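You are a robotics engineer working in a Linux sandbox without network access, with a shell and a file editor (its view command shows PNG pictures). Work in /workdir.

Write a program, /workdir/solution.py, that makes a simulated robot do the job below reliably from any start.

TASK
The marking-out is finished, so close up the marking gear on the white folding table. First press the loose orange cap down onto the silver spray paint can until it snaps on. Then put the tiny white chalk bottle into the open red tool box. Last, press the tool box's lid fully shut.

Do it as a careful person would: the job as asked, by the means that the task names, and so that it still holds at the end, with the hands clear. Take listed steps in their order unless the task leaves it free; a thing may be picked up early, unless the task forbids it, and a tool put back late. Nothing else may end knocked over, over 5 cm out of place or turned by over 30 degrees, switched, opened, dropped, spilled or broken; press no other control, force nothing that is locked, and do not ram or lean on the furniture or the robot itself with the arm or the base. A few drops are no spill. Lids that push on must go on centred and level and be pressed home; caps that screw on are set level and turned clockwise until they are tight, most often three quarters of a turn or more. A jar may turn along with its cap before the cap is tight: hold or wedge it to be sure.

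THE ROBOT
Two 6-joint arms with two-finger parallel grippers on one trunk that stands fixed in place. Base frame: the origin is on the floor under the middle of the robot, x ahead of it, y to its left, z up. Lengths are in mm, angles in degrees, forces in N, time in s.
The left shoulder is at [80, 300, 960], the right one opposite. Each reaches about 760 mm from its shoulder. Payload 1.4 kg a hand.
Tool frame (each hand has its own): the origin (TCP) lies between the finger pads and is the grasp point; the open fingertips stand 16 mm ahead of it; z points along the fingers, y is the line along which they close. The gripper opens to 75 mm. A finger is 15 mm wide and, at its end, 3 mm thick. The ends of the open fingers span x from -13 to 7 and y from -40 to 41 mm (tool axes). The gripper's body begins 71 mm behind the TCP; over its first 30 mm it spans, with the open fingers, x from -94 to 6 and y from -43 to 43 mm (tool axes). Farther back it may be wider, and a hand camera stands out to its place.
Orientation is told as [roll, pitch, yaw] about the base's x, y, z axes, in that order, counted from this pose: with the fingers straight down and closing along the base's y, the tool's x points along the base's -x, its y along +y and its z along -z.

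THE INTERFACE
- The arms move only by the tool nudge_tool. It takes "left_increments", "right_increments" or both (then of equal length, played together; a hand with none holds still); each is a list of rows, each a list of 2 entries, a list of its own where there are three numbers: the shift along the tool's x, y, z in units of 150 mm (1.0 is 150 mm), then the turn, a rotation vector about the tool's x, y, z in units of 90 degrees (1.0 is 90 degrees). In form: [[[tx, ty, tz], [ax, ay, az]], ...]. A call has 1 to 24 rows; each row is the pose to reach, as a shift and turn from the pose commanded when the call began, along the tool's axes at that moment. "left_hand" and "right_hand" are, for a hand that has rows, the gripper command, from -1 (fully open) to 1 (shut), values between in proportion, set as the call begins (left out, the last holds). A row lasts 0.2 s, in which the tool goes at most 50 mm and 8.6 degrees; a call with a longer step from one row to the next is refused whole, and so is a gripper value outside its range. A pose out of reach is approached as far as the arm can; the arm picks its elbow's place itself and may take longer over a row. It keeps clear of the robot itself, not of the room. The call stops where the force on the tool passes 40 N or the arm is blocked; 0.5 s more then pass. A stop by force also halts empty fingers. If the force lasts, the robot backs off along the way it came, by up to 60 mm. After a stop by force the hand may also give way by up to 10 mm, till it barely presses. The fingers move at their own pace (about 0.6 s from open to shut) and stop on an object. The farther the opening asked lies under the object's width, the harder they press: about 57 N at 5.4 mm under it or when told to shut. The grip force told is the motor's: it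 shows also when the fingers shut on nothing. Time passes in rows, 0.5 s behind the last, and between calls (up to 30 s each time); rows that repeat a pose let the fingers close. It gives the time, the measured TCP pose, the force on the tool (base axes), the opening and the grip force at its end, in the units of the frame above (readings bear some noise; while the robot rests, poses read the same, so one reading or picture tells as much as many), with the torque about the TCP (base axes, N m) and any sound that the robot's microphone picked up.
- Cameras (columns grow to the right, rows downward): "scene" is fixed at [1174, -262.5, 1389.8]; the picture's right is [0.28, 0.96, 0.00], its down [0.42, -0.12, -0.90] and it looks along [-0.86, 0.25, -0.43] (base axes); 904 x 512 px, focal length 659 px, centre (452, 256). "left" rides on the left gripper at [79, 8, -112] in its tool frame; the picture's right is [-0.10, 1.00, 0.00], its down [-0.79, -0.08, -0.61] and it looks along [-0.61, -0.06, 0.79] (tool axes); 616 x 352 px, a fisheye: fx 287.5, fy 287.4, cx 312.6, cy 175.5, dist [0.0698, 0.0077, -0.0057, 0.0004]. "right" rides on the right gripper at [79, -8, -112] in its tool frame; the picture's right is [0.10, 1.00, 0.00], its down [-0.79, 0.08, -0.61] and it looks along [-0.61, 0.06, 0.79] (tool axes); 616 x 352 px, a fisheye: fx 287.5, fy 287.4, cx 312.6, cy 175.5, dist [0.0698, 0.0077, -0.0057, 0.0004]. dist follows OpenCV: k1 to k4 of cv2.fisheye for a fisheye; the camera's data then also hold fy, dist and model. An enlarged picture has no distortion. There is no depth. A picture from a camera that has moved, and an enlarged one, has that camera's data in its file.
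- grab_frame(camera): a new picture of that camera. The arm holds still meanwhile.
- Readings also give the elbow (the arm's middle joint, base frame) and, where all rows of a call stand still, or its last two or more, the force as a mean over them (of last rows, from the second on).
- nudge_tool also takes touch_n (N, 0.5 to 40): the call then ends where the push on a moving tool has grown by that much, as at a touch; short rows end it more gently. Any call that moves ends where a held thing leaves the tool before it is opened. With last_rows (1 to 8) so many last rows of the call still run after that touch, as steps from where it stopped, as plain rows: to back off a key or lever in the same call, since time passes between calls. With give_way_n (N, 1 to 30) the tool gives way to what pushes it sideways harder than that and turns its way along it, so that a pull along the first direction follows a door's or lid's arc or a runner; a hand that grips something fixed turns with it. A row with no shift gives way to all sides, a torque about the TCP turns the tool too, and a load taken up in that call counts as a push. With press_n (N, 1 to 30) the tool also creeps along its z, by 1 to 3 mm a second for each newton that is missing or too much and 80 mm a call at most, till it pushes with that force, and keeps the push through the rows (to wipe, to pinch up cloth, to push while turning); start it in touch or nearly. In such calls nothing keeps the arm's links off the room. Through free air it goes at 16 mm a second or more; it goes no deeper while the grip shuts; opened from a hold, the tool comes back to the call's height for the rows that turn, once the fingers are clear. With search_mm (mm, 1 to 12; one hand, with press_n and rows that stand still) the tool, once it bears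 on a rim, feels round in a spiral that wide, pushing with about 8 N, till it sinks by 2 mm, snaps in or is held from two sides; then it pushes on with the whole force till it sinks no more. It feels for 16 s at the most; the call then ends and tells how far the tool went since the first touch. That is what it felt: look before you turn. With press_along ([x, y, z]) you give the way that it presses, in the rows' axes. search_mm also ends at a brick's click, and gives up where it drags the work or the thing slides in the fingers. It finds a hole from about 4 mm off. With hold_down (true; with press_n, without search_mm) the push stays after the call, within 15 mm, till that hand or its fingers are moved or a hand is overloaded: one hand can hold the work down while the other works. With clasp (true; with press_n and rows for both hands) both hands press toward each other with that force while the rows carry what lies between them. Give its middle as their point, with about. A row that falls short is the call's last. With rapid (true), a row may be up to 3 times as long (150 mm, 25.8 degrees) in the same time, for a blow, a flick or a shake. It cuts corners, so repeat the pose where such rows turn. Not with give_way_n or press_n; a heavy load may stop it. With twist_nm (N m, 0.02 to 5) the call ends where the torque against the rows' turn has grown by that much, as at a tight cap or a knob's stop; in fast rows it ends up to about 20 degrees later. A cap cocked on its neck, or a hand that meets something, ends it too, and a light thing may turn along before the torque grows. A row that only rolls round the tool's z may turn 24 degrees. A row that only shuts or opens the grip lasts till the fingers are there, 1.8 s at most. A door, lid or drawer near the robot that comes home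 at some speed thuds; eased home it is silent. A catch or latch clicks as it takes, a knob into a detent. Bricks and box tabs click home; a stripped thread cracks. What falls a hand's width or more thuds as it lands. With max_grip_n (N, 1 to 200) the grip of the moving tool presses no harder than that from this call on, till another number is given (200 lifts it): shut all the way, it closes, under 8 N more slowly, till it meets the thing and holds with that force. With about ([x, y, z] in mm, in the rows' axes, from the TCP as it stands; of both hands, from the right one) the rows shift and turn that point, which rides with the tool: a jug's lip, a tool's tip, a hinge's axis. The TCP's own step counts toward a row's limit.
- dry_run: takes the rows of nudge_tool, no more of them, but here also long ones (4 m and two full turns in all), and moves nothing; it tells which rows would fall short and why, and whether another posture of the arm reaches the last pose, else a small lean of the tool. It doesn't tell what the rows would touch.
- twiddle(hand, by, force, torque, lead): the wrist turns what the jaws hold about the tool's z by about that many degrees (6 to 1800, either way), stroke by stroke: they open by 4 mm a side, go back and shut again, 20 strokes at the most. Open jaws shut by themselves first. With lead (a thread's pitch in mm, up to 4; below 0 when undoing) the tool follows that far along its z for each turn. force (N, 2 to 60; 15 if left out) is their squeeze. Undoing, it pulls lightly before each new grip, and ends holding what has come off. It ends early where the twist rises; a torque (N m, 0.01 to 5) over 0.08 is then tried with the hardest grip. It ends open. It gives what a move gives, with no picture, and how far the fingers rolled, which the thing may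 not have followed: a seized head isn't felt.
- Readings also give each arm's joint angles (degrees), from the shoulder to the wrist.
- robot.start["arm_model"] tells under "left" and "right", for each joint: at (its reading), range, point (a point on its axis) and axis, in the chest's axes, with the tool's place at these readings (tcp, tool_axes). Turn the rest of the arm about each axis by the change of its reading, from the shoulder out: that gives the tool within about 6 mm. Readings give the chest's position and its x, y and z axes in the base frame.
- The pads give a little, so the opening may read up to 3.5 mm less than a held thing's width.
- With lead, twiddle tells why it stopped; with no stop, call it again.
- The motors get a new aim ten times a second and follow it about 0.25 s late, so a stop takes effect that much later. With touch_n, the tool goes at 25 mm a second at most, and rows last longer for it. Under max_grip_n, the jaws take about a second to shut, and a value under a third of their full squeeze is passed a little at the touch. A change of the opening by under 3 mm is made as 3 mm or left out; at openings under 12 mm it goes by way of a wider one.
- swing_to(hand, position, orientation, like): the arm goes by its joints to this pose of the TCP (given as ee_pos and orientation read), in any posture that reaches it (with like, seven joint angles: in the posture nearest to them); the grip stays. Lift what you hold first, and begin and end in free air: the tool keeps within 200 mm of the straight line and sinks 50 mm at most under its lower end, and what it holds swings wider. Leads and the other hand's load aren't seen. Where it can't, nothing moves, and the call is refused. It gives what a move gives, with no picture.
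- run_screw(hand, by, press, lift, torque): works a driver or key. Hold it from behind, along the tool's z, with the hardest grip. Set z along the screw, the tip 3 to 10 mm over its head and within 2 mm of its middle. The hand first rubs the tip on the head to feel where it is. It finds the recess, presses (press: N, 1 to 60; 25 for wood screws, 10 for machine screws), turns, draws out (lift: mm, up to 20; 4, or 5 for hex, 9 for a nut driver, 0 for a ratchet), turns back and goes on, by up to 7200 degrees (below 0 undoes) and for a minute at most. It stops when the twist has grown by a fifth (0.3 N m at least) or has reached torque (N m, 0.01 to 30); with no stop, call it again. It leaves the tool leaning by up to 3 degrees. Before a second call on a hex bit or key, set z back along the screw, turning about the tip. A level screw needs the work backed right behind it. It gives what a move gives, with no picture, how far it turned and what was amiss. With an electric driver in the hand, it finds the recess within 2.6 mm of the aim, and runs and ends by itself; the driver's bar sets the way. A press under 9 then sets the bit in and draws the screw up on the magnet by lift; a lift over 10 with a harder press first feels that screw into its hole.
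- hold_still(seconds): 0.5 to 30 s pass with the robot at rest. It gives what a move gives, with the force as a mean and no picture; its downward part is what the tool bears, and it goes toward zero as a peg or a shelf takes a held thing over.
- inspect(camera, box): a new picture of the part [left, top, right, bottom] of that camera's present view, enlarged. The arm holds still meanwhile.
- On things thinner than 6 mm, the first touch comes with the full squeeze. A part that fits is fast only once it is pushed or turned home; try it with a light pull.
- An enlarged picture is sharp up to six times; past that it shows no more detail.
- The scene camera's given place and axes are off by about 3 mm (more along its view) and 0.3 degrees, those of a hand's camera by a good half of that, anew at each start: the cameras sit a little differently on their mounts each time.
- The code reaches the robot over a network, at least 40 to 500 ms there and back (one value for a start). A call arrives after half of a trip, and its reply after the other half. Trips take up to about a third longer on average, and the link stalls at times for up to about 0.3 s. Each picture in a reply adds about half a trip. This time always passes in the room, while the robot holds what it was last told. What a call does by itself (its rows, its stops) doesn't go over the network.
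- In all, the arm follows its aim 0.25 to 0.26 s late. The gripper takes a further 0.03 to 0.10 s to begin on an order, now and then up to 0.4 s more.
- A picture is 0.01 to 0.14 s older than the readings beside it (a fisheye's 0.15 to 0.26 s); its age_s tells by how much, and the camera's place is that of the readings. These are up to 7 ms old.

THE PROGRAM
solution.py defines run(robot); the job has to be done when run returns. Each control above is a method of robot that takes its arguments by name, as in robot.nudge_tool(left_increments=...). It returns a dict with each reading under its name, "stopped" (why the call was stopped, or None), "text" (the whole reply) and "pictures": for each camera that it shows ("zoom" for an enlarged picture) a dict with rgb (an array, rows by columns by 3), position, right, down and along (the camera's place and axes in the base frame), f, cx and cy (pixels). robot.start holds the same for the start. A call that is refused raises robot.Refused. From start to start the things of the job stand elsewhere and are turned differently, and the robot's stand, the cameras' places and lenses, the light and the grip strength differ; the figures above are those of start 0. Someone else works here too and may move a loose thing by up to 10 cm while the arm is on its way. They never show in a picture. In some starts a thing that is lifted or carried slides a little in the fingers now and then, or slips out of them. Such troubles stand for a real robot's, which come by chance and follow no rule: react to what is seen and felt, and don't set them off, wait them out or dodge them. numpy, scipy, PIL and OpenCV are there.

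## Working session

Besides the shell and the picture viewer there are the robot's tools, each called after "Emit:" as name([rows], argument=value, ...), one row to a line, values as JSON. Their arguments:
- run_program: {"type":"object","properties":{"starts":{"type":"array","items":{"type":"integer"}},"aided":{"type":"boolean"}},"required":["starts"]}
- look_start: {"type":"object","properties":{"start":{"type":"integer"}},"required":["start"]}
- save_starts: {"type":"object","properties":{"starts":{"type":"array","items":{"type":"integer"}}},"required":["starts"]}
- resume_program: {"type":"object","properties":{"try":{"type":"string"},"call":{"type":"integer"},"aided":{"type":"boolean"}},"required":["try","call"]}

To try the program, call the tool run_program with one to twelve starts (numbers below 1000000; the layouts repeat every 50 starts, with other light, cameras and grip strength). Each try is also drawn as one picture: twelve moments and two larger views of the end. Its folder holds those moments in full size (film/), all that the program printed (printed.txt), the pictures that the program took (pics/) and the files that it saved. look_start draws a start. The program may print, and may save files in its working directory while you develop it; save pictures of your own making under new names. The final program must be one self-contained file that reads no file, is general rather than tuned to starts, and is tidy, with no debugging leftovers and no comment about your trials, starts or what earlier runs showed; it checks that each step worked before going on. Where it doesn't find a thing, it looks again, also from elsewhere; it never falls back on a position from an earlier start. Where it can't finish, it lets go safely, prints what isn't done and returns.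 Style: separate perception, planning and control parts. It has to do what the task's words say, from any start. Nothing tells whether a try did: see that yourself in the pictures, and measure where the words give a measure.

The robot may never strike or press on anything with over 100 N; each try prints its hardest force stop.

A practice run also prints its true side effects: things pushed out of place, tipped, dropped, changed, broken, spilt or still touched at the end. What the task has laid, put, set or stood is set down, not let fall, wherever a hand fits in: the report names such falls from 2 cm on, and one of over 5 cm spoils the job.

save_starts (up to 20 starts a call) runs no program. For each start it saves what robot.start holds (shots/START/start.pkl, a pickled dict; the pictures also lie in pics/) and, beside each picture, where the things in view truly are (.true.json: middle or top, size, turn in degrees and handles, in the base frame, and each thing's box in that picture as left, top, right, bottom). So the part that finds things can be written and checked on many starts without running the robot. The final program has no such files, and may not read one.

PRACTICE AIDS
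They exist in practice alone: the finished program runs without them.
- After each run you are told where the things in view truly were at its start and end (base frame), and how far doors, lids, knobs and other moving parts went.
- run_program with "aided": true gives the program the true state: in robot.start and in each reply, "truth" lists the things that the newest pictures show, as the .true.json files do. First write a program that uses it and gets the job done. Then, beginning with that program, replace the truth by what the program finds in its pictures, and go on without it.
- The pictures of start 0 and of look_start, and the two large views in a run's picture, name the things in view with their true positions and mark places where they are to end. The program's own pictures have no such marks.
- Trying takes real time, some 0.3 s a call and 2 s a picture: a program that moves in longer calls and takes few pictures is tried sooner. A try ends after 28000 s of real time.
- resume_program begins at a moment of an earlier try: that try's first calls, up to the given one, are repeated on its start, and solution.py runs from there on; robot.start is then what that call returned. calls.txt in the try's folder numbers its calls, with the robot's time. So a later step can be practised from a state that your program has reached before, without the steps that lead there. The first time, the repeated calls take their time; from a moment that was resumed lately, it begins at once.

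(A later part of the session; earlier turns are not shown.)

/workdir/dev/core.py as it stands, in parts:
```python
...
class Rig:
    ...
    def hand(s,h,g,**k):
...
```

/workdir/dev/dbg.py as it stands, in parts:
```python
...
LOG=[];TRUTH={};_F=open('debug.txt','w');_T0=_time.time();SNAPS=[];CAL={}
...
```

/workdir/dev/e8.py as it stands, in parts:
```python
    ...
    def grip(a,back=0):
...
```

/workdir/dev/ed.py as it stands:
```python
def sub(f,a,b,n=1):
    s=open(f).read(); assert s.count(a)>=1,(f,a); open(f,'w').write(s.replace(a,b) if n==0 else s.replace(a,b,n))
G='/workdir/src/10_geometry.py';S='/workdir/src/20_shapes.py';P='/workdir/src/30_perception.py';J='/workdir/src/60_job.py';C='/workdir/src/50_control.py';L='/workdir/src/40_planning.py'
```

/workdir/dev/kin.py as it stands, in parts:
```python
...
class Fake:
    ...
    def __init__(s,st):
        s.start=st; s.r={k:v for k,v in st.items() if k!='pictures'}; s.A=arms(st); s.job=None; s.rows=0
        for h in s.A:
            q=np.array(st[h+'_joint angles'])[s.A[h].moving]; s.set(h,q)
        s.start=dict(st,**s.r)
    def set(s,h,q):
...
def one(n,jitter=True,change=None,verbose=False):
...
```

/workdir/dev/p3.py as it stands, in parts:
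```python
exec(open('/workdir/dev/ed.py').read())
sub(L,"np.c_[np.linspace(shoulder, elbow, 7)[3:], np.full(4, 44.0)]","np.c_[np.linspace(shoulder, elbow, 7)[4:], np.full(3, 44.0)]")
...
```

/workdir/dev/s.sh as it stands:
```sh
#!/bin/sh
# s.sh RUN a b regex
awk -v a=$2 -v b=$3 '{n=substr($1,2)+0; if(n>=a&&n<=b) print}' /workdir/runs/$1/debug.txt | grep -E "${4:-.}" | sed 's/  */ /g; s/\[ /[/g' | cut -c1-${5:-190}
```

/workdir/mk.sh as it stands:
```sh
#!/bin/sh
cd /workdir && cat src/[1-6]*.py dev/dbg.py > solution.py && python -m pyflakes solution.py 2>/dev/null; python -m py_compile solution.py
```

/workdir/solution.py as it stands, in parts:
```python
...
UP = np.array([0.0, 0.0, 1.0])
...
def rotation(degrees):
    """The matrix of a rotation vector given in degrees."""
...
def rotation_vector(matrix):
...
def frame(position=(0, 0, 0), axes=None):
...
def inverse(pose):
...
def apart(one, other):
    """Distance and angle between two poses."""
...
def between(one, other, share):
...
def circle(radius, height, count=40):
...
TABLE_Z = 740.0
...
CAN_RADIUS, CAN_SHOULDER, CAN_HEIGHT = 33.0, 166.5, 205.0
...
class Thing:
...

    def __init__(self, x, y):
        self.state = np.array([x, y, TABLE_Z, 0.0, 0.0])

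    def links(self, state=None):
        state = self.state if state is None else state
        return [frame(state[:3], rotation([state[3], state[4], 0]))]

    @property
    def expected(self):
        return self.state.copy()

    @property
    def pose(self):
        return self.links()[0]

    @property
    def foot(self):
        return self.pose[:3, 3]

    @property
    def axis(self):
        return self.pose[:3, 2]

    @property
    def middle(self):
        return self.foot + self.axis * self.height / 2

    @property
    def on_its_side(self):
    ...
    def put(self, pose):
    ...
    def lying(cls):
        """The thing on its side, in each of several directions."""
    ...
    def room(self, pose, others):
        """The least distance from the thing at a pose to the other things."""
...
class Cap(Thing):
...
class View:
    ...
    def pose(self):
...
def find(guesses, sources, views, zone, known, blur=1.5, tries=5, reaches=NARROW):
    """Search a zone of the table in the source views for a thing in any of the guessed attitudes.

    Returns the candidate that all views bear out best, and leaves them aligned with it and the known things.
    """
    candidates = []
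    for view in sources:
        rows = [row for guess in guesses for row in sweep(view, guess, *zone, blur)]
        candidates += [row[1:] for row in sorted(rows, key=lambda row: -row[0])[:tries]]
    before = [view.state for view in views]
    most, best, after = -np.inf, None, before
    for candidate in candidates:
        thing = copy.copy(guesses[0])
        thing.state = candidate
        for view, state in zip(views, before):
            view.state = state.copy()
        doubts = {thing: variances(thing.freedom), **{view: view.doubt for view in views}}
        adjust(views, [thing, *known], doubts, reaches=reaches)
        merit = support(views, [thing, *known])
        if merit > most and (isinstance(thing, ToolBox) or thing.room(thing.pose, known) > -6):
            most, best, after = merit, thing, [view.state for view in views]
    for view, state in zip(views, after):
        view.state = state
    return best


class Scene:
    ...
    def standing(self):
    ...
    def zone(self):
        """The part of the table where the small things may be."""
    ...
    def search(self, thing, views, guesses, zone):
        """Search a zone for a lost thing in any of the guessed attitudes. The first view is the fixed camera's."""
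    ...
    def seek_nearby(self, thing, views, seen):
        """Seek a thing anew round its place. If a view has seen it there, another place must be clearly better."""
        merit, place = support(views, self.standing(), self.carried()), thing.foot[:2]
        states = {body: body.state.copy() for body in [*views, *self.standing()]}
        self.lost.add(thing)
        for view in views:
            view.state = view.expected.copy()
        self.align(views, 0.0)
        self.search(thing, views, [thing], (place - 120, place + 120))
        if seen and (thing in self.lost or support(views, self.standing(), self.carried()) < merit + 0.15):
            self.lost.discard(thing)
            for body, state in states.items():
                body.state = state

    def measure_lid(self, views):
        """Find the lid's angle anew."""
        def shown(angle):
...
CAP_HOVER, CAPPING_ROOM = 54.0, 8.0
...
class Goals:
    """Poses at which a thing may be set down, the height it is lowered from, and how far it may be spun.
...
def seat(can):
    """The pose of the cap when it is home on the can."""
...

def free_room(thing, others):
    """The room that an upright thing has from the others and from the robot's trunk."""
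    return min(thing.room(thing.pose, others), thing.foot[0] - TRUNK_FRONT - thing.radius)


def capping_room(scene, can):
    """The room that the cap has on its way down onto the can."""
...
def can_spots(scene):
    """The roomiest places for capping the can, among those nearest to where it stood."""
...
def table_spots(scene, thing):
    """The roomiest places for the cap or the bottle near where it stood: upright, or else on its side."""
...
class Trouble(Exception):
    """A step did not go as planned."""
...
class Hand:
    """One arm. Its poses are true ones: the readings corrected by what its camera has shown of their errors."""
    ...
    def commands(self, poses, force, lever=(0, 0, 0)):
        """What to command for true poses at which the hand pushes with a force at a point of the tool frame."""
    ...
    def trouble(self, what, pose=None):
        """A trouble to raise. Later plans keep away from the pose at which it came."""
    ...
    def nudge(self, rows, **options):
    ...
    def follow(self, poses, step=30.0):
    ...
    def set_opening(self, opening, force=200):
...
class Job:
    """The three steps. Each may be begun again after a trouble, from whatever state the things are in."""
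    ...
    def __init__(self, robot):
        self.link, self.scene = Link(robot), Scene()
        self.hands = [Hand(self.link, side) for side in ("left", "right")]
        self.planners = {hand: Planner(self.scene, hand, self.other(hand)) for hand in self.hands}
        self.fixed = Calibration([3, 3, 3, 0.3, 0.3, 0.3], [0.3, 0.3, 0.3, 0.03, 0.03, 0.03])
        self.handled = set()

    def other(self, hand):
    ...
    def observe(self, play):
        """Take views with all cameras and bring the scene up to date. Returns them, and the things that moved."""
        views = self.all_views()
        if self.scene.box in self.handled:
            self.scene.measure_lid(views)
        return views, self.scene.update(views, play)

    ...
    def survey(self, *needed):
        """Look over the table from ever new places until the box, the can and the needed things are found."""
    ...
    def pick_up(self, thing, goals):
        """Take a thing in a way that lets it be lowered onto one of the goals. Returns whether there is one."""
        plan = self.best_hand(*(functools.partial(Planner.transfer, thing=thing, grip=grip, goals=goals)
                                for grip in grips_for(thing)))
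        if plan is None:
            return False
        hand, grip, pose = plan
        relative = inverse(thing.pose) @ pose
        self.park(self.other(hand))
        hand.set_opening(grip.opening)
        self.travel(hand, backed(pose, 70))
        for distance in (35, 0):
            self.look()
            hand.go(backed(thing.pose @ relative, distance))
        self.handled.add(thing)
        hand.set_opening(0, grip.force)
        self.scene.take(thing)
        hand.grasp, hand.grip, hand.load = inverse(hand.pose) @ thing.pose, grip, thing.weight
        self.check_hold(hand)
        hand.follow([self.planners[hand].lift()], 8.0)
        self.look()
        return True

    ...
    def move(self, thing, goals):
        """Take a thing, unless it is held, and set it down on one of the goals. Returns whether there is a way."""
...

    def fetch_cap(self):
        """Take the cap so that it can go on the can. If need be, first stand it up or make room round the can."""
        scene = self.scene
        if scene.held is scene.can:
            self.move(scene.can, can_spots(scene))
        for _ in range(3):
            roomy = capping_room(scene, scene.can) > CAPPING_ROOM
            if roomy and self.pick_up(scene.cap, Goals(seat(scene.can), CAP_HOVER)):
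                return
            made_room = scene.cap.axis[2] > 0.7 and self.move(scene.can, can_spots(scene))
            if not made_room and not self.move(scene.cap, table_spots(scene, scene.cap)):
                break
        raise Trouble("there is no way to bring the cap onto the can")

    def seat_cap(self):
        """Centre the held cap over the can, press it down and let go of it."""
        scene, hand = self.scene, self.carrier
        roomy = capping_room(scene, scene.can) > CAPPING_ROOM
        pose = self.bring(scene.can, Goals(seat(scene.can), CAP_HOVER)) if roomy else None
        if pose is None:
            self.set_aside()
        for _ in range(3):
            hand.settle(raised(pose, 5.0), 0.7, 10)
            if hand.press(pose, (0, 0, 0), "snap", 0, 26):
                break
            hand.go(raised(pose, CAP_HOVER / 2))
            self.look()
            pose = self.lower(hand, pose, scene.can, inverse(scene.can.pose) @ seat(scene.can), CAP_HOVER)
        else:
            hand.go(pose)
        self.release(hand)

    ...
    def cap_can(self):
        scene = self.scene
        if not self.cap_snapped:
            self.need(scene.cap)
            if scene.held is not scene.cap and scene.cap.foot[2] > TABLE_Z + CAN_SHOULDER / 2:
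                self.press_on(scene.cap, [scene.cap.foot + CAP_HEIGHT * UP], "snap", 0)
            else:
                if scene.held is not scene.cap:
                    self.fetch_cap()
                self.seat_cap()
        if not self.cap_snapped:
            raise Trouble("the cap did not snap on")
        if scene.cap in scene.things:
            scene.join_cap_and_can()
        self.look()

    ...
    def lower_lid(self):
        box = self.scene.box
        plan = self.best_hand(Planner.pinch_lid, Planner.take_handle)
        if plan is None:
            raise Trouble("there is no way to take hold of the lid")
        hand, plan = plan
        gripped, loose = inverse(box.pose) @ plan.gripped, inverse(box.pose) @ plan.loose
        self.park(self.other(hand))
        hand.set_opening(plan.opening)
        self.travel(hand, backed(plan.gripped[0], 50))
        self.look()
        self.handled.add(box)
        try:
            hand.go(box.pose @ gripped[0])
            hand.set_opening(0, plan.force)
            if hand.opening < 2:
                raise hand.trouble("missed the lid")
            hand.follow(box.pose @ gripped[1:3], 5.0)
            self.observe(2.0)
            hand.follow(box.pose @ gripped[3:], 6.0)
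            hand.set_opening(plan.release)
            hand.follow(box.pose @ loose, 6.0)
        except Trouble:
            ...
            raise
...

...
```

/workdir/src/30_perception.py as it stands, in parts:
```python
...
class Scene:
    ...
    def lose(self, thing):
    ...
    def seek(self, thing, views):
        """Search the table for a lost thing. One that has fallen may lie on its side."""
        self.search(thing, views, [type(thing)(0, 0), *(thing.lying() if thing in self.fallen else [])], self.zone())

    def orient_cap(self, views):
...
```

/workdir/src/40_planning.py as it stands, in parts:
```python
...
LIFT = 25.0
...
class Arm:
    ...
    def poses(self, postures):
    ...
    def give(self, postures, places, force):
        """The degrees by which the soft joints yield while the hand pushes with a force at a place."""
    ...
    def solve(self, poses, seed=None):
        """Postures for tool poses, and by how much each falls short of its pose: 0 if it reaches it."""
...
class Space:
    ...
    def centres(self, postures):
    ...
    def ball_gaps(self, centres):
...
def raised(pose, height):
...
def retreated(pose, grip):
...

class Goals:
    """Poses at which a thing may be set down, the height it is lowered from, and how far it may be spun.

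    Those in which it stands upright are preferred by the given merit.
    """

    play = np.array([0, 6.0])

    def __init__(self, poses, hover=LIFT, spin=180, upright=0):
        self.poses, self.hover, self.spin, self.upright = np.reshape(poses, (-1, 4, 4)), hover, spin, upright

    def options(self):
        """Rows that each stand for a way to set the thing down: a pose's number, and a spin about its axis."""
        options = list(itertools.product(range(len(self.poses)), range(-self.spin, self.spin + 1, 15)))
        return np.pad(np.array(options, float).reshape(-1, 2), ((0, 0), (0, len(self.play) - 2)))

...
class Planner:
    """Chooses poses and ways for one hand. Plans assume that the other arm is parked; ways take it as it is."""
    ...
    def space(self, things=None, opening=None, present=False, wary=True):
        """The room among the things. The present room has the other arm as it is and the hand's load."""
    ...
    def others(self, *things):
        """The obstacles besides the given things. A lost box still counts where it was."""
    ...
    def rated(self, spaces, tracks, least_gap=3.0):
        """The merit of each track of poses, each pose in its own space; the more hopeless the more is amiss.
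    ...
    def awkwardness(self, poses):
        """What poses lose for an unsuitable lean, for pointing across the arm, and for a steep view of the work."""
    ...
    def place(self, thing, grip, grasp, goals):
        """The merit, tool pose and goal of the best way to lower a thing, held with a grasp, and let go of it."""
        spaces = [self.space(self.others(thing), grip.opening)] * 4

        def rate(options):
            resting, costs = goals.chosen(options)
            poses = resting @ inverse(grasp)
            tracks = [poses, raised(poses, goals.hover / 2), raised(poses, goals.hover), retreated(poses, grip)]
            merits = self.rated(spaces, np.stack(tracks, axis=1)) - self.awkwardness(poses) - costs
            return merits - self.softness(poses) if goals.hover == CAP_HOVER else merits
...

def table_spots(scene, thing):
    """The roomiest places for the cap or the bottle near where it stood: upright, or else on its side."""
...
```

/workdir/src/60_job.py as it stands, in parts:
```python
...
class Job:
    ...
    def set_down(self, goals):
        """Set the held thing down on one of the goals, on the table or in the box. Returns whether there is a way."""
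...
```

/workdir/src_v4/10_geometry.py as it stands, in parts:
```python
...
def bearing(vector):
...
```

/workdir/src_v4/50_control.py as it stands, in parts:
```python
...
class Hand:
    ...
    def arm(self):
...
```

```bash
cd /workdir && python - <<'EOF'
exec(open('/workdir/dev/ed.py').read())
sub(S,'''    @property
    def freedom(self):
        """How far a fit may move each part of the state of a thing that rests on the table."""
        return np.array([15.0, 15.0, 0, 10 * self.on_its_side, 10 * self.on_its_side])
''','''    @property
    def upright(self):
        return self.axis[2] >= 0.7

    @property
    def perched(self):
        return self.foot[2] > TABLE_Z + CAN_SHOULDER / 2

    @property
    def freedom(self):
        """How far a fit may move each part of the state of a thing that rests on the table or on the can."""
        tilt = 10.0 * (self.on_its_side or self.perched)
        return np.array([15.0, 15.0, 10.0 * self.perched, tilt, tilt])
''')
sub(P,"(isinstance(thing, ToolBox) or thing.room(thing.pose, known) > -6)","(isinstance(thing, ToolBox) or thing.perched or thing.room(thing.pose, known) > -6)")
sub(P,'''        """Search the table for a lost thing. One that has fallen may lie on its side."""
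        self.search(thing, views, [type(thing)(0, 0), *(thing.lying() if thing in self.fallen else [])], self.zone())
''','''        """Search the table for a lost thing. One that has fallen may lie on its side, the cap also on the can."""
        if thing is self.cap and thing in self.fallen:
            tilts = np.vstack([[0, 0, 0], circle(25, 0, 6)])
            guesses = [Cap(0, 0).put(frame((TABLE_Z + CAN_SHOULDER + 8) * UP, rotation(tilt))) for tilt in tilts]
            self.search(thing, views, guesses, (self.can.foot[:2] - 25, self.can.foot[:2] + 25))
        if thing in self.lost:
            guesses = [type(thing)(0, 0), *(thing.lying() if thing in self.fallen else [])]
            self.search(thing, views, guesses, self.zone())
''')
sub(P,'''            for body, state in states.items():
                body.state = state
''','''            for body, state in states.items():
                body.state = state
        if thing in self.lost and thing is not self.box:
            self.lose(thing)
''')
sub(J,"        self.handled = set()\n","        self.lid_touched = False\n")
sub(J,"if self.scene.box in self.handled:","if self.lid_touched:")
sub(J,"        self.handled.add(thing)\n","")
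sub(J,"self.handled.add(box)","self.lid_touched = True")
s=open(J).read()
a=s.index('    def fetch_cap(self):'); b=s.index('    def seat_cap(')
s=s[:a]+'''    def fetch_cap(self):
        """Take the cap so that it can go on the can. If need be, first stand them up or move them into the open."""
        scene = self.scene
        order = can, cap = scene.can, scene.cap
        for _ in range(5):
            ready = can.upright and scene.held is not can and capping_room(scene, can) > CAPPING_ROOM
            if ready and cap.upright and self.pick_up(cap, Goals(seat(can), CAP_HOVER)):
                return
            for thing in [can] if scene.held is can or not can.upright else order if cap.upright else [cap]:
                if self.move(thing, can_spots(scene) if thing is can else table_spots(scene, cap)):
                    order = (cap, can) if thing is can else (can, cap)
                    break
            else:
                break
            self.survey(cap)
        raise Trouble("there is no way to bring the cap onto the can")

'''+s[b:]
open(J,'w').write(s)
sub(J,'''            if scene.held is not scene.cap and scene.cap.foot[2] > TABLE_Z + CAN_SHOULDER / 2:
''','''            if scene.held is not scene.cap and sits_true(scene.cap, scene.can):
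''')
sub(L,'''def free_room(''','''def sits_true(cap, can):
    """Whether the cap lies on the can so level and centred that it need only be pressed."""
    return np.linalg.norm(cap.foot - seat(can)[:3, 3]) < 10 and np.linalg.norm(cap.axis - UP) < 0.12


def free_room(''')
EOF
cat > dev/inject.py <<'EOF'

# ---- fault injection (development only) ----
_RNG=[None]; _PLAN=[]
_follow=Hand.follow; _travel=Job.travel
def _travel_with_faults(self,hand,goal):
    rng=_RNG[0]; sc=self.scene
    key=('slip',sc.held.name) if hand.grasp is not None else ('move',getattr(self,'target',None))
    if _PLAN and _PLAN[0][:2]==key:
        fault=_PLAN.pop(0)
        if key[0]=='slip':
            way=np.concatenate(self.planners[hand].way(goal)); n=max(1,int(round(len(way)*fault[2])))
            hand.follow(way[:n]) if n<3 or n>=len(way) else hand.follow(way[:n-1])
            nxt=[way[min(n+k,len(way)-1)] for k in (0,1)]
            cs=[between(hand.command,c,min(1,45*(k+1)/max(apart(hand.command,c)[0],1)/2,8*(k+1)/max(apart(hand.command,c)[1],1)/2)) for k,c in enumerate(hand.commands(nxt,0*UP))]
            rows=[[(s[:3,3]/150).tolist(),(rotation_vector(s[:3,:3])/90).tolist()] for s in inverse(hand.command)@np.array(cs)]
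            hand.nudge(rows,**{hand.side+'_hand':float(np.clip(1-2*(hand.opening+9)/75,-1,1))}); hand.command=hand.stated_pose
            hand.set_opening(0,15); print('INJECTED slip of',key[1],'at',hand.pose[:3,3].round(),'call',len(LOG))
            raise hand.trouble('was stopped: the held thing left the tool')
        _travel(self,hand,goal)
        return
    _travel(self,hand,goal)
Job.travel=_travel_with_faults
_pick=Job.pick_up
def _pick_up(self,thing,goals):
    if _PLAN and _PLAN[0][:2]==('move',thing.name):
        f=_PLAN.pop(0); t=[t for t in self.scene.things if t.name==f[2]][0]; old=t.state.copy()
        for _ in range(50):
            t.state=old.copy(); a=_RNG[0].uniform(0,2*np.pi); t.state[:2]+=f[3]*np.array([np.cos(a),np.sin(a)])
            if t is self.scene.box or free_room(t,[o for o in self.scene.standing() if o is not t])>10: break
        print('INJECTED belief shift of',t.name,(t.state-old)[:2].round(),'call',len(LOG))
    return _pick(self,thing,goals)
Job.pick_up=_pick_up
_run0=_run
def _run(robot):
    k=int(abs(robot.start['left_ee_pos'][0]*10+robot.start['right_ee_pos'][1]*70)); _RNG[0]=np.random.default_rng(k)
    _PLAN.extend(faults(_RNG[0])); print('faults',_PLAN)
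    _run0(robot)
EOF
cat > dev/mkinj.sh <<'EOF'
#!/bin/sh
cd /workdir && (cat src/[1-6]*.py dev/dbg.py dev/inject.py; echo "def faults(rng): return $1") > solution.py && python -m py_compile solution.py
EOF
chmod +x dev/mkinj.sh; ./mk.sh; OMP_NUM_THREADS=1 python dev/kin.py 2 0; dev/mkinj.sh "[('slip','cap',round(rng.uniform(.4,1.05),2))]"
```

```text
2 13s rows 158 l10/h135 r2/h135 P-248(z0,t0) P-248(z0,t0) P-248(z0,t0) P-248(z0,t0) P-248(z0,t0) P-248(z0,t0) P-248(z0,t0) P-248(z0,t0) P-248(z0,t0) P-248(z0,t0) P-248(z0,t0) P-248(z0,t0) P-248(z0,t0) [] cap_can: the can could not be brought to its place as it was held Stopped: it went wrong too often. Not done: press the cap onto the can; put the chalk bottle into the tool box; press the lid shut; leave the can in its place.
0 14s rows 307 l20/h38 r19/h38 P34(z166,t0) l24/h42 r30/h42 P30(z5,t0) l-231 r34 l34 r37 []
```

```bash
cd /workdir && python - <<'EOF'
exec(open('/workdir/dev/ed.py').read())
sub(L,'''        options = list(itertools.product(range(len(self.poses)), range(-self.spin, self.spin + 1, 15)))
''','''        spins = [spin for spin in range(-180, 180, 15) if abs(spin) <= self.spin]
        options = list(itertools.product(range(len(self.poses)), spins))
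''')
sub(L,"spin=0)","spin=10)",0); sub(J,"spin=0)","spin=10)",0)
EOF
cat > dev/t1.py <<'EOF'
import sys; sys.path.insert(0,'/workdir'); sys.path.insert(0,'/workdir/dev')
from kin import *
_r=Planner.place
def place(self,thing,grip,grasp,goals):
    m,p,g=_r(self,thing,grip,grasp,goals)
    if self.hand.grasp is not None and m<-100:
        sp=self.space(self.others(thing),grip.opening)
        for q in (p,raised(p,goals.hover),retreated(p,grip)):
            post,miss=self.hand.arm.solve(q); bg=sp.ball_gaps(sp.centres(post))[0]; i=bg.argmin()
            print(post[0],miss,i,bg[i],sp.centres(post)[0][i],q[:3,3],q[:3,2])
        raise SystemExit
    return m,p,g
Planner.place=place
one(2)
EOF
OMP_NUM_THREADS=1 python dev/t1.py
```

```text
[ 69.6  31.8 135.6 -66.7 123.    7. ] [0.] 104 2.999359130859375 [207.9  36.  811.8] [306.1 115.9 874.9] [ 0.8  0.6 -0.2]
[ 69.6  26.3 135.4 -60.8 123.    7. ] [0.] 105 12.477645874023438 [198.5  48.9 837.1] [306.1 115.9 899.9] [ 0.8  0.6 -0.2]
[ 76.   23.8 147.3 -69.4 129.2   8.5] [0.] 105 -35.36418151855469 [150.6  13.9 821.5] [258.3  80.9 884.3] [ 0.8  0.6 -0.2]
```

```bash
cd /workdir && cat > dev/t1.py <<'EOF'
import sys; sys.path.insert(0,'/workdir'); sys.path.insert(0,'/workdir/dev')
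from kin import *
_r=Planner.place
def place(self,thing,grip,grasp,goals):
    m,p,g=_r(self,thing,grip,grasp,goals)
    if m>-100 or self.hand.grasp is not None: print(self.hand.side,round(m,1),p[:3,3],p[:3,2].round(2).tolist(),g[:3,3],round(bearing(g[:3,0])),self.hand.grasp is not None, self.hand.pose[:3,3],self.hand.pose[:3,2].round(2).tolist(), thing.foot)
    if self.hand.grasp is not None and m<-100: raise SystemExit
    return m,p,g
Planner.place=place
one(2)
EOF
OMP_NUM_THREADS=1 python dev/t1.py
```

```text
left 12.3 [316.3 125.3 875. ] [0.61, 0.36, -0.71] [316.3 125.3 740. ] 6 False [ 200.  140. 1010.] [0.09, -0.0, -1.0] [345.  56. 740.]
right 24.4 [316.3 125.3 875. ] [0.55, 0.79, -0.26] [316.3 125.3 740. ] 10 False [ 200. -140. 1010.] [0.34, -0.0, -0.94] [345.  56. 740.]
right -228.3 [306.1 115.9 874.9] [0.8, 0.58, -0.16] [316.3 125.3 740. ] -7 True [345.3  59.1 932.2] [0.7, 0.7, -0.14] [355.2  72.9 798.3]
```

```bash
cd /workdir && python - <<'EOF'
exec(open('/workdir/dev/ed.py').read())
s=open(L).read()
a=s.index('class Goals:'); b=s.index('    def options(self):')
s=s[:a]+'''class Goals:
    """Poses at which a thing may be set down, lowered from the hover height and spun by so many degrees at most.

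    Those in which it stands upright are preferred by the given merit. The arm needs the least gap there.
    """

    play = np.array([0, 6.0])

    def __init__(self, poses, hover=LIFT, spin=180, upright=0, least_gap=3.0):
        self.poses = np.reshape(poses, (-1, 4, 4))
        self.hover, self.spin, self.upright, self.least_gap = hover, spin, upright, least_gap

'''+s[b:]
open(L,'w').write(s)
sub(L,'''        spaces = [self.space(self.others(thing), grip.opening)] * 4

''','''        spaces = [self.space(self.others(thing), grip.opening)] * 4
        least_gap = goals.least_gap - 3 * (thing is self.scene.held)  # a plan leaves a margin for the grasp's error

''')
sub(L,"merits = self.rated(spaces, np.stack(tracks, axis=1)) - self.awkwardness(poses) - costs","merits = self.rated(spaces, np.stack(tracks, axis=1), least_gap) - self.awkwardness(poses) - costs")
sub(L,'''def table_spots(''','''def former_spot(scene):
    """Where the held thing was taken from, however narrow it is there."""
    return Goals(scene.held_from, spin=10, least_gap=-12.0)


def table_spots(''')
sub(J,"self.set_down(Goals(scene.held_from, spin=10))","self.set_down(former_spot(scene))")
sub(J,"self.set_down(Goals(self.scene.held_from, spin=10))","self.set_down(former_spot(self.scene))")
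EOF
./mk.sh; OMP_NUM_THREADS=1 python dev/kin.py 2 52;  dev/mkinj.sh "[('slip','cap',round(rng.uniform(.4,1.05),2))]"
```

```text
2 21s rows 522 l10/h135 r16/h135 P-228(z0,t0) P4(z0,t0) l10/h135 r16/h135 P24(z0,t0) P23(z0,t0) P22(z0,t0) P22(z0,t0) P21(z0,t0) P16(z0,t0) [] cap_can: the can could not be brought to its place as it was held cap_can: the right hand is held up by something Stopped: it went wrong too often. Not done: press the cap onto the can; put the chalk bottle into the tool box; press the lid shut; leave the can in its place.
52 18s rows 412 l10/h135 r16/h135 P23(z0,t0) P22(z0,t0) P21(z0,t0) P20(z0,t0) P19(z0,t0) P18(z0,t0) P17(z0,t0) [] cap_can: the right hand is held up by something Stopped: it went wrong too often. Not done: press the cap onto the can; put the chalk bottle into the tool box; press the lid shut; leave the can in its place.
```

Emit:
run_program(starts=[20,21,23,24], aided=true)

```text
start 20: the program ran to its end; ended at 350 s after 179 calls; force stops 0; side effects: none; picture: runs/029_start20/film.png
truly, at the start (base frame, mm): marking paint can middle [362.0, 48.0, 842.0], turned -80.0 degrees; chalk bottle middle [350.0, -48.0, 777.0], turned 2.0 degrees; tool box middle [552.0, -85.0, 801.0], turned -91.0 degrees; tool box lid middle [727.0, -88.0, 957.0], turned to 105.0 degrees (shut 0.0, open 105.0); delivery note middle [420.0, 290.0, 740.0], its own corners [[346.0, 131.0, 740.0], [552.0, 175.0, 740.0], [494.0, 449.0, 740.0], [288.0, 405.0, 740.0]], 100% lying open; travel mug lid middle [600.0, 415.0, 938.0], turned 0.0 degrees; travel mug middle [600.0, 415.0, 833.0], turned 0.0 degrees; white screw carton middle [472.0, -565.0, 875.0], turned -4.0 degrees; marking paint cap middle [260.0, 50.0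, 768.0], turned 0.0 degrees; folding plan table middle [578.0, 617.0, 370.0], turned 0.0 degrees; site radio volume dial middle [814.0, -267.0, 838.0], turned to 0.0 degrees (shut 0.0, open 120.0); orange carton back flap middle [744.0, -540.0, 918.0], turned to 118.0 degrees (shut 0.0, open 200.0); anchor box middle [810.0, 170.0, 777.0], turned -12.0 degrees
truly, at the end (base frame, mm): marking paint can middle [362.0, 48.0, 842.0], turned -79.0 degrees; tool box middle [551.0, -84.0, 801.0], turned -91.0 degrees; tool box lid middle [550.0, -84.0, 907.0], turned to -0.0 degrees (shut 0.0, open 105.0); marking paint cap middle [362.0, 48.0, 933.0], turned -9.0 degrees; delivery note middle [421.0, 291.0, 740.0], its own corners [[348.0, 132.0, 740.0], [553.0, 176.0, 740.0], [494.0, 450.0, 740.0], [289.0, 405.0, 740.0]], 100% lying open; travel mug lid middle [600.0, 415.0, 938.0], turned 0.0 degrees; white screw carton middle [472.0, -565.0, 875.0], turned -4.0 degrees; travel mug middle [600.0, 415.0, 833.0], turned 0.0 degrees
truly, parts that move: tool box lid turns from 0 (shut) to 105 (open) degrees: 105 at the start, -0 to 105 on the way, -0 at the end; site radio volume dial turns from 0 (shut) to 120 (open) degrees: 0 at the start, 0 to 0 on the way, 0 at the end; orange carton back flap turns from 0 (shut) to 200 (open) degrees: 118 at the start, 118 to 118 on the way, 118 at the end; site radio tuning dial turns from 0 (shut) to 180 (open) degrees: 0 at the start, 0 to 0 on the way, 0 at the end
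faults [('slip', 'cap', 0.71)]
INJECTED slip of cap at [370. 103. 991.] call 35
cap_can: the right hand was stopped: the held thing left the tool

start 21: the program ran to its end; ended at 576 s after 314 calls; force stops 0; side effects: none; picture: runs/029_start21/film.png
truly, at the start (base frame, mm): marking paint can middle [385.0, -60.0, 842.0], turned 37.0 degrees; chalk bottle middle [290.0, -139.0, 777.0], turned 97.0 degrees; tool box middle [596.0, -87.0, 801.0], turned -83.0 degrees; tool box lid middle [769.0, -65.0, 957.0], turned to 105.0 degrees (shut 0.0, open 105.0); delivery note middle [470.0, 290.0, 740.0], its own corners [[396.0, 131.0, 740.0], [602.0, 175.0, 740.0], [544.0, 449.0, 740.0], [338.0, 405.0, 740.0]], 100% lying open; travel mug lid middle [650.0, 415.0, 938.0], turned 0.0 degrees; marking paint cap middle [310.0, 50.0, 768.0], turned 0.0 degrees; travel mug middle [650.0, 415.0, 833.0], turned 0.0 degrees; white screw carton middle [522.0, -565.0, 875.0], turned -4.0 degrees; folding plan table middle [628.0, 617.0, 370.0], turned 0.0 degrees
truly, at the end (base frame, mm): marking paint can middle [385.0, -60.0, 842.0], turned 37.0 degrees; tool box middle [598.0, -81.0, 801.0], turned -85.0 degrees; tool box lid middle [597.0, -81.0, 907.0], turned to -0.0 degrees (shut 0.0, open 105.0); marking paint cap middle [385.0, -60.0, 933.0], turned 135.0 degrees; delivery note middle [470.0, 290.0, 740.0], its own corners [[396.0, 131.0, 740.0], [602.0, 175.0, 740.0], [544.0, 449.0, 740.0], [338.0, 405.0, 740.0]], 100% lying open; travel mug lid middle [650.0, 415.0, 938.0], turned 0.0 degrees; white screw carton middle [522.0, -565.0, 875.0], turned -4.0 degrees
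truly, parts that move: tool box lid turns from 0 (shut) to 105 (open) degrees: 105 at the start, -0 to 105 on the way, -0 at the end; orange carton back flap turns from 0 (shut) to 200 (open) degrees: 118 at the start, 118 to 118 on the way, 118 at the end; site radio volume dial turns from 0 (shut) to 120 (open) degrees: 0 at the start, 0 to 0 on the way, 0 at the end; site radio tuning dial turns from 0 (shut) to 180 (open) degrees: 0 at the start, 0 to 0 on the way, 0 at the end
faults [('slip', 'cap', 0.75)]
INJECTED slip of cap at [ 387.  -62. 1040.] call 34
cap_can: the right hand was stopped: the held thing left the tool
shut_lid: the left hand missed the lid

start 23: the program ran to its end; ended at 391 s after 204 calls; force stops 0; side effects: none; picture: runs/029_start23/film.png
truly, at the start (base frame, mm): marking paint can middle [360.0, 104.0, 842.0], turned 45.0 degrees; chalk bottle middle [362.0, -107.0, 777.0], turned 132.0 degrees; tool box middle [530.0, -40.0, 801.0], turned -90.0 degrees; tool box lid middle [705.0, -40.0, 957.0], turned to 105.0 degrees (shut 0.0, open 105.0); delivery note middle [420.0, 340.0, 740.0], its own corners [[346.0, 181.0, 740.0], [552.0, 225.0, 740.0], [494.0, 499.0, 740.0], [288.0, 455.0, 740.0]], 100% lying open; travel mug lid middle [600.0, 465.0, 938.0], turned 0.0 degrees; travel mug middle [600.0, 465.0, 833.0], turned 0.0 degrees; marking paint cap middle [260.0, 100.0, 768.0], turned 0.0 degrees; white screw carton middle [472.0, -515.0, 875.0], turned -4.0 degrees; anchor box middle [810.0, 220.0, 777.0], turned -12.0 degrees; orange carton back flap middle [744.0, -490.0, 918.0], turned to 118.0 degrees (shut 0.0, open 200.0); folding plan table middle [578.0, 667.0, 370.0], turned 0.0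 degrees
truly, at the end (base frame, mm): marking paint can middle [361.0, 104.0, 842.0], turned 45.0 degrees; tool box middle [533.0, -40.0, 801.0], turned -89.0 degrees; tool box lid middle [532.0, -40.0, 907.0], turned to -0.0 degrees (shut 0.0, open 105.0); marking paint cap middle [361.0, 104.0, 933.0], turned -25.0 degrees; white screw carton middle [472.0, -515.0, 875.0], turned -4.0 degrees; delivery note middle [420.0, 340.0, 740.0], its own corners [[346.0, 181.0, 740.0], [552.0, 225.0, 740.0], [494.0, 499.0, 740.0], [288.0, 455.0, 740.0]], 100% lying open; travel mug lid middle [600.0, 465.0, 938.0], turned 0.0 degrees; travel mug middle [600.0, 465.0, 833.0], turned 0.0 degrees
truly, parts that move: tool box lid turns from 0 (shut) to 105 (open) degrees: 105 at the start, -0 to 105 on the way, -0 at the end; orange carton back flap turns from 0 (shut) to 200 (open) degrees: 118 at the start, 118 to 118 on the way, 118 at the end; site radio volume dial turns from 0 (shut) to 120 (open) degrees: 0 at the start, 0 to 0 on the way, 0 at the end; site radio tuning dial turns from 0 (shut) to 180 (open) degrees: 0 at the start, 0 to 0 on the way, 0 at the end
faults [('slip', 'cap', 0.82)]
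INJECTED slip of cap at [ 322.   49. 1069.] call 37
cap_can: the right hand was stopped: the held thing left the tool

start 24: the program ran to its end; ended at 423 s after 200 calls; force stops 0; side effects: none; picture: runs/029_start24/film.png
truly, at the start (base frame, mm): marking paint can middle [360.0, 64.0, 842.0], turned 177.0 degrees; chalk bottle middle [365.0, -73.0, 777.0], turned 68.0 degrees; tool box middle [530.0, -40.0, 801.0], turned -90.0 degrees; tool box lid middle [705.0, -40.0, 957.0], turned to 105.0 degrees (shut 0.0, open 105.0); delivery note middle [420.0, 340.0, 740.0], its own corners [[346.0, 181.0, 740.0], [552.0, 225.0, 740.0], [494.0, 499.0, 740.0], [288.0, 455.0, 740.0]], 100% lying open; travel mug lid middle [600.0, 465.0, 938.0], turned 0.0 degrees; marking paint cap middle [260.0, 100.0, 768.0], turned 0.0 degrees; travel mug middle [600.0, 465.0, 833.0], turned 0.0 degrees; white screw carton middle [472.0, -515.0, 875.0], turned -4.0 degrees; site radio volume dial middle [814.0, -217.0, 838.0], turned to 0.0 degrees (shut 0.0, open 120.0); anchor box middle [810.0, 220.0, 777.0], turned -12.0 degrees; folding plan table middle [578.0, 667.0, 370.0], turned 0.0 degrees
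truly, at the end (base frame, mm): marking paint can middle [360.0, 64.0, 842.0], turned 177.0 degrees; tool box middle [527.0, -39.0, 801.0], turned -91.0 degrees; tool box lid middle [526.0, -39.0, 907.0], turned to -0.0 degrees (shut 0.0, open 105.0); marking paint cap middle [360.0, 64.0, 933.0], turned 2.0 degrees; white screw carton middle [472.0, -515.0, 875.0], turned -4.0 degrees; delivery note middle [420.0, 340.0, 740.0], its own corners [[346.0, 181.0, 740.0], [552.0, 225.0, 740.0], [494.0, 499.0, 740.0], [288.0, 455.0, 740.0]], 100% lying open; travel mug lid middle [600.0, 465.0, 938.0], turned 0.0 degrees; travel mug middle [600.0, 465.0, 833.0], turned 0.0 degrees
truly, parts that move: tool box lid turns from 0 (shut) to 105 (open) degrees: 105 at the start, -0 to 105 on the way, -0 at the end; site radio volume dial turns from 0 (shut) to 120 (open) degrees: 0 at the start, 0 to 0 on the way, 0 at the end; site radio tuning dial turns from 0 (shut) to 180 (open) degrees: 0 at the start, 0 to 0 on the way, 0 at the end; orange carton back flap turns from 0 (shut) to 200 (open) degrees: 118 at the start, 118 to 118 on the way, 118 at the end
faults [('slip', 'cap', 0.71)]
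INJECTED slip of cap at [ 338.   97. 1012.] call 37
cap_can: the right hand was stopped: the held thing left the tool
```

```bash
cd /workdir && python - <<'EOF'
exec(open('/workdir/dev/ed.py').read())
sub('/workdir/dev/kin.py',"        s.set(h,q)\n        if h+'_hand'","        if hand.load: q=q-A.give(q,A.poses(q)[:,:3,3],hand.load*UP)[0]\n        s.set(h,q)\n        if h+'_hand'")
EOF
OMP_NUM_THREADS=1 python dev/kin.py 2 52; for r in 20 21 23 24; do echo == $r; dev/s.sh 029_start$r 34 400 'found|hollow|plan.*38|EVENT' 150 | head -16; done; dev/s.sh 029_start21 200 400 'plan|grip|lid|check tool' 200 | head -30
```

```text
2 47s rows 673 l10/h135 r16/h135 P-228(z0,t0) P4(z0,t0) l10/h135 r16/h135 P24(z0,t0) l16/h38 r25/h38 P26(z166,t0) l-200/h42 r6/h42 l13/h67 r8/h67 P17(z25,t23) l-784 r-805 l20 r25 l32 r33 l38/h135 r38/h135 P38(z0,t0) [(3.3, 42, 'l', [328, -117, 832]), (11.3, 40, 'l', [552, 13, 853])] cap_can: the can could not be brought to its place as it was held
52 46s rows 569 l10/h135 r16/h135 P23(z0,t0) l16/h38 r25/h38 P24(z166,t0) l-200/h42 r6/h42 l13/h67 r8/h67 P16(z25,t24) l-784 r-805 l20 r25 l32 r33 l38/h135 r38/h135 P38(z0,t0) [(3.6, 42, 'l', [328, -117, 832]), (17.7, 40, 'l', [584, 13, 852])]
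== 20
[34 71s] EVENT thud None
[45 89s] found cap [349.5 23.9 922.4 -28. 0.5] err [-45.2 -92.9 178.1] -0.00(0.8) 0.01(0.2) 0.04(0.8)
[45 140s] found cap [384.9 116.4 740. 0. 0. ] err [-10.1 -13.6 -1. ] 0.77(1.0) 1.05(1.0) 0.98(0.4)
[45 141s] hollow [-0.1, -0.13, 0.0]
[45 142s] plan left [27.2] Grip(height=38, shallow=0, opening=75.0, force=40, back=60, up=0) [384.8 116.2 778. ] z[0.35, -0.74, -0.57]
[45 142s] plan right [-200.0] Grip(height=38, shallow=0, opening=75.0, force=40, back=60, up=0) None
[83 159s] EVENT snap None
[89 162s] plan left [21.7] Grip(height=42, shallow=0, opening=55, force=15, back=44, up=0) [338.7 -62.7 782. ] z[0.42, -0.07, -0.91]
[89 163s] plan right [30.3] Grip(height=42, shallow=0, opening=55, force=15, back=44, up=0) [338.7 -62.7 782. ] z[0.22, 0.6, -0.77]
[134 184s] plan right [30.6] [685. -303.4 1018.5] z[0.93, -0.02, -0.37][525.6 -299.7 986.6] z[1.0, -0.02, -0.05][384.4 -291.8 872.2] z[0.76, -0.3, -0.
[153 189s] EVENT click None
[158 192s] plan left [33.9] [469.3 34.4 937.5] z[0.43, -0.38, -0.82]
[158 192s] plan right [37.6] [466.4 -158.9 938. ] z[0.38, 0.18, -0.91]
== 21
[43 84s] found cap [417.6 -49.3 913.6 -9.9 17. ] err [83.7 -119.5 172. ] 0.18(0.9) -0.01(0.1) 0.08(0.3)
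[43 147s] found cap [348. 65.3 740. 0. 0. ] err [6. -9.7 0. ] 1.02(1.0) 1.01(1.0) 1.06(1.0)
[43 148s] hollow [0.07, 0.17, 0.13]
[43 150s] plan left [-35.7] Grip(height=38, shallow=0, opening=75.0, force=40, back=60, up=0) [347.8 65.6 758. ] z[0.2, -0.74, -0.64]
[43 152s] plan right [-200.0] Grip(height=38, shallow=0, opening=75.0, force=40, back=60, up=0) None
[91 174s] hollow [-0.13, 0.0, -0.14]
[91 185s] plan left [11.8] Grip(height=38, shallow=0, opening=75.0, force=40, back=60, up=0) [314.1 83.4 773. ] z[0.18, 0.55, -0.82]
[91 190s] plan right [-15.9] Grip(height=38, shallow=0, opening=75.0, force=40, back=60, up=0) [314.1 83.4 773. ] z[0.18, 0.38, -0.91]
[142 215s] hollow [-0.09, -0.16, -0.15]
[142 217s] plan left [32.5] Grip(height=38, shallow=0, opening=75.0, force=40, back=60, up=0) [353.2 76.8 778. ] z[0.41, -0.29, -0.87]
[142 219s] plan right [31.4] Grip(height=38, shallow=0, opening=75.0, force=40, back=60, up=0) [353.2 76.8 778. ] z[0.24, 0.35, -0.91]
[189 236s] EVENT snap None
[270 268s] hollow [0.0, 0.0, 0.0]
[288 274s] EVENT click None
== 23
[36 74s] EVENT thud None
[46 92s] found cap [379.8 101.3 916.4 -9.9 23.4] err [89.9 47.9 173.7] -0.01(0.8) 0.00(0.0) 0.03(0.8)
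[46 138s] found cap [292. 48.7 740. 0. 0. ] err [-9. -9.3 0. ] 0.95(0.7) 1.03(1.0) 1.04(1.0)
[46 139s] hollow [-0.12, -0.15, -0.12]
[46 142s] plan left [15.1] Grip(height=38, shallow=0, opening=75.0, force=40, back=60, up=0) [292. 48.4 778. ] z[-0.01, 0.09, -1.0]
[46 143s] plan right [29.9] Grip(height=38, shallow=0, opening=75.0, force=40, back=60, up=0) [292. 48.4 778. ] z[0.32, 0.69, -0.64]
[105 167s] EVENT snap None
[177 195s] EVENT click None
[181 197s] plan left [35.6] [451.3 6.8 938. ] z[0.32, -0.28, -0.91]
[181 197s] plan right [37.7] [451.7 -114.7 938. ] z[0.36, 0.22, -0.91]
== 24
[36 71s] EVENT thud None
[46 90s] found cap [326.5 96.5 913.8 -9.5 -22.5] err [22.9 -10. 171.3] -0.01(0.8) 0.13(0.6) 0.11(0.8)
[46 132s] found cap [293.3 121.5 740. 0. 0. ] err [0.3 10.5 0. ] 1.04(0.7) 1.05(1.0) 1.07(0.7)
[46 133s] hollow [-0.1, -0.15, -0.11]
[46 134s] plan left [23.9] Grip(height=38, shallow=0, opening=75.0, force=40, back=60, up=0) [293.3 121.8 778. ] z[0.14, -0.81, -0.57]
[46 136s] plan right [-200.0] Grip(height=38, shallow=0, opening=75.0, force=40, back=60, up=0) None
[96 155s] EVENT snap None
[110 171s] found bottle [365.8 -63.3 740. 0. 0. ] err [0.8 9.7 0.5] 0.06(1.0) 0.42(1.0) 0.68(1.0)
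[123 188s] found bottle [365.5 -62.7 740. 0. 0. ] err [0.5 10.3 0.5] 0.09(0.7) 0.43(1.0) 0.69(1.0)
[157 203s] plan left [29.3] [681.8 166.4 1018.5] z[0.93, -0.0, -0.37][522.3 166.8 986.6] z[1.0, -0.0, -0.05][381.1 171.7 872.2] z[0.77, -0.28, -0.57]
[173 209s] EVENT click None
[178 211s] plan left [35.8] [454.8 33.5 938. ] z[0.33, -0.26, -0.91]
[178 211s] plan right [37.4] [452.8 -88. 938. ] z[0.36, 0.22, -0.91]
[203 243s] check tool box [607.3 -96. 7.9 105. ] err [11.3 -9. 0. ] 0.72(1.0) 0.92(0.5) 0.62(0.2) 0/0.0 6/0.7 5/0.7
[208 244s] check tool box [607.6 -96.6 7.9 105. ] err [11.6 -9.6 0. ] 0.71(1.0) 0.93(0.5) 0.61(0.2) 0/0.0 1/0.2 1/0.4
[212 244s] grip right_hand 1.0 32.5 14.7 [293.1, -134.3, 780.1]
[216 246s] check tool box [606.8 -97.3 7.9 105. ] err [10.8 -10.3 0. ] 0.72(1.0) 0.93(0.5) 0.86(0.2) 0/0.0 1/0.2 1/0.6
[221 249s] check tool box [606.6 -98.2 7.8 105. ] err [10.6 -11.2 0. ] 0.71(1.0) 0.95(0.4) 0.76(0.3) 0/0.0 1/0.1 7/0.6
[226 252s] check tool box [606.7 -98.7 7.8 105. ] err [10.7 -11.7 0. ] 0.71(1.0) 0.94(0.4) 0.67(0.3) 0/0.0 0/0.1 1/0.1
[232 254s] check tool box [607. -98.7 7.8 105. ] err [11. -11.7 0. ] 0.70(0.9) 0.95(0.4) 0.45(0.3) 0/0.0 0/0.0 3/0.8
[238 257s] check tool box [606.9 -98.4 7.8 105. ] err [10.9 -11.4 0. ] 0.70(0.9) 0.95(0.4) 0.52(0.2) 0/0.0 0/0.1 1/0.2
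[240 257s] grip right_hand -0.47 54.6 0.0 [575.5, -231.7, 786.0]
[244 259s] check tool box [606.9 -100.3 8.3 105. ] err [10.9 -11.3 0. ] 0.70(1.0) 0.95(0.4) 0.70(0.3) 0/0.0 0/0.1 2/0.6
[244 259s] plan left [31.8] [724.6 115.8 1018.5] z[0.96, 0.14, -0.24][566.7 92.9 986.6] z[0.99, 0.14, -0.05][431.6 73.3 868.5] z[0.96, 0.14, -0.26]
[244 260s] plan right [28.4] [781.1 -274.1 1018.5] z[0.96, 0.14, -0.24][623.3 -297. 986.6] z[0.99, 0.14, -0.05][488.2 -313.9 868.5] z[0.95, -0.2, -0.26]
[247 260s] grip left_hand -0.07 40.0 0.1 [258.1, 329.1, 1060.6]
[252 262s] check tool box [606.9 -99.6 8.3 105. ] err [10.9 -10.6 0. ] 0.69(0.9) 0.62(0.2) 0.91(0.4) 0/0.0 1/0.1 3/0.3
[258 262s] grip left_hand 1.0 0.0 41.5 [727.4, 118.5, 1003.6]
[259 262s] grip left_hand -0.07 40.0 0.0 [725.4, 107.8, 1003.3]
[263 263s] lid [612.8 -91. 7. 104.8]
[263 264s] check tool box [611.6 -87.4 7. 104.8] err [9.6 -6.4 0. ] 0.65(0.9) 0.81(0.2) 0.94(0.4) 0/0.1 9/0.3 2/0.1
[270 267s] lid [612.6 -88.7 6.9 104.4]
[270 268s] check tool box [612.8 -90.4 6.9 104.4] err [10.8 -9.4 0. ] 0.70(1.0) 0.63(0.2) 0.79(0.2) 0/0.0 3/0.5 1/0.3
[270 268s] plan left [21.8] [735.5 122.9 1018.5] z[0.99, 0.12, -0.1][577.1 103.7 986.6] z[0.99, 0.12, -0.05][441.5 87.3 868.5] z[0.96, 0.12, -0.26]
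[270 269s] plan right [28.2] [782.7 -268.3 1018.5] z[0.99, 0.12, -0.1][624.4 -287.4 986.6] z[0.99, 0.12, -0.05][488.8 -303.8 868.5] z[0.96, 0.12, -0.26]
[272 269s] grip right_hand -0.07 39.7 0.1 [195.5, -219.4, 1006.1]
[277 270s] lid [613.7 -92.6 6.9 104.4]
[277 271s] check tool box [614. -92.7 6.9 104.4] err [12. -11.7 0. ] 0.70(1.0) 0.85(0.5) 0.82(0.2) 0/0.0 3/0.4 6/0.8
[280 271s] grip right_hand 1.0 5.0 6.4 [779.1, -262.7, 1025.0]
[284 272s] lid [612.8 -91.9 6.5 82.1]
[284 274s] check tool box [612.7 -91.7 6.5 82.1] err [11.7 -10.7 0. ] 0.72(1.0) 0.80(0.6) 0.74(0.1) 0/0.0 1/0.1 2/0.2
[286 274s] grip right_hand 0.33 24.5 0.0 [616.9, -280.9, 990.0]
[292 275s] lid [609. -91.9 5.4 -0.5]
```

```bash
cd /workdir && cat dev/tr.py | head -20; python dev/tr.py 029_start21 left 247 262 box; python dev/ov.py 029_start21 2 252:01 263:01
```

```text
import sys; sys.path.insert(0,'/workdir')
from devlib import *
import glob
run=sorted(glob.glob(f'/workdir/runs/{sys.argv[1]}*'))[0]
st,log=pickle.load(open(run+'/log.pkl','rb'))
side=sys.argv[2]; a,b=int(sys.argv[3]),int(sys.argv[4])
names=sys.argv[5:] 
for i,(n,ar,r) in enumerate(log[a-1:b],a):
    T={t['name']:t for t in r.get('truth',[]) or []}
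    s=f"{i} {n[:6]} "
    k=side+'_increments'
    if k in ar: s+=f"{ar[k][0]} {np.array(ar[k][1][0])*150} {np.array(ar[k][1][1])*90} "
    if 'left_ee_pos' in r: s+=f"-> {np.array(r[side+'_ee_pos'])} {np.array(r[side+'_orientation'])} F{np.array(r[side+'_ft_force'])} w{r[side+'_grip_width']} t{r['clock']} {r.get('heard') or ''} {r.get('stopped') or ''}"
    for nm in names:
        for kk in T:
            if kk.endswith(nm): s+=f" {nm}{np.array(T[kk]['centre'])}"
    print(s)
247 nudge_ 1 [0 0 0] [0 0 0] -> [ 258.1  329.1 1060.6] [ -2.9 -32.5 -11.2] F[1.  0.6 0.6] w40.0 t457.2   box[596. -89. 801.]
248 nudge_ 18 [-370.  -126.2  276.3] [-16.7 -44.3 -13.1] -> [ 674.9  104.9 1034.5] [-12.7 -75.8  19.8] F[-8.   4.1 -1.2] w40.0 t461.6   box[596. -89. 801.] box[860. 170. 777.]
249 nudge_ 1 [ 1.2 -2.4  2.2] [-0.2 -0.  -0.4] -> [ 678.3  103.1 1033.7] [-15.4 -75.9  22.9] F[-5.3  2.1 -0.2] w40.0 t462.6   box[596. -89. 801.] box[860. 170. 777.]
250 inspec  box[596. -89. 801.] box[860. 170. 777.]
251 grab_f  box[596. -89. 801.] box[860. 170. 777.]
252 grab_f  box[596. -89. 801.] box[860. 170. 777.]
253 nudge_ 7 [-2.5  3.8 48.6] [0.1 0.  0.6] -> [ 722.2  104.3 1030.7] [-17.5 -76.3  24.8] F[-12.7   3.5  -1.9] w40.0 t468.1   box[602. -85. 801.] box[860. 170. 777.]
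254 nudge_ 1 [6.3 4.1 5.6] [-0.2  0.6  0.5] -> [ 725.3  105.1 1029.4] [-15.6 -76.5  22.4] F[-13.2   2.8  -0.7] w40.0 t469.1   box[603. -85. 803.] box[860. 170. 777.]
255 nudge_ 1 [6.  3.7 2.9] [-0.5  0.6  0. ] -> [ 727.3  105.9 1029. ] [-17.1 -76.4  23.9] F[-8.6  1.4  0. ] w40.0 t470.1   box[603. -85. 803.] box[860. 170. 777.]
256 nudge_ 1 [6.  3.3 1.2] [-0.5  0.6  0.3] -> [ 728.6  106.5 1028. ] [-18.1 -76.6  24.9] F[-5.5  0.5  1.6] w40.0 t471.1   box[604. -85. 804.] box[860. 170. 777.]
257 nudge_ 1 [ 5.4  2.9 -0.1] [-0.5  0.9  0.4] -> [ 728.   107.6 1027.3] [-17.6 -76.6  24.5] F[ 5.2 -4.6  3.7] w40.0 t472.1   box[604. -85. 804.] box[860. 170. 777.]
258 nudge_ 1 [0 0 0] [0 0 0] -> [ 727.4  118.5 1003.6] [ -8.8 -74.2  17.2] F[ 0.6 -1.3  1.9] w0.0 t475.2   box[602. -85. 801.] box[860. 170. 777.]
259 nudge_ 1 [0 0 0] [0 0 0] -> [ 725.4  107.8 1003.3] [-10.1 -74.   16.9] F[-6.8  0.  -0.6] w40.0 t476.4   box[602. -82. 801.] box[860. 170. 777.]
260 nudge_ 10 [ -4.2 -12.3 -57.5] [ 2.2 -0.8 -0.4] -> [ 679.1  104.1 1007.4] [ -6.6 -73.1  13.4] F[ 5.4 -2.3  0.3] w40.0 t479.2   box[602. -81. 801.] box[860. 170. 777.]
261 inspec  box[602. -81. 801.] box[860. 170. 777.]
262 grab_f  box[602. -81. 801.] box[860. 170. 777.]
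```

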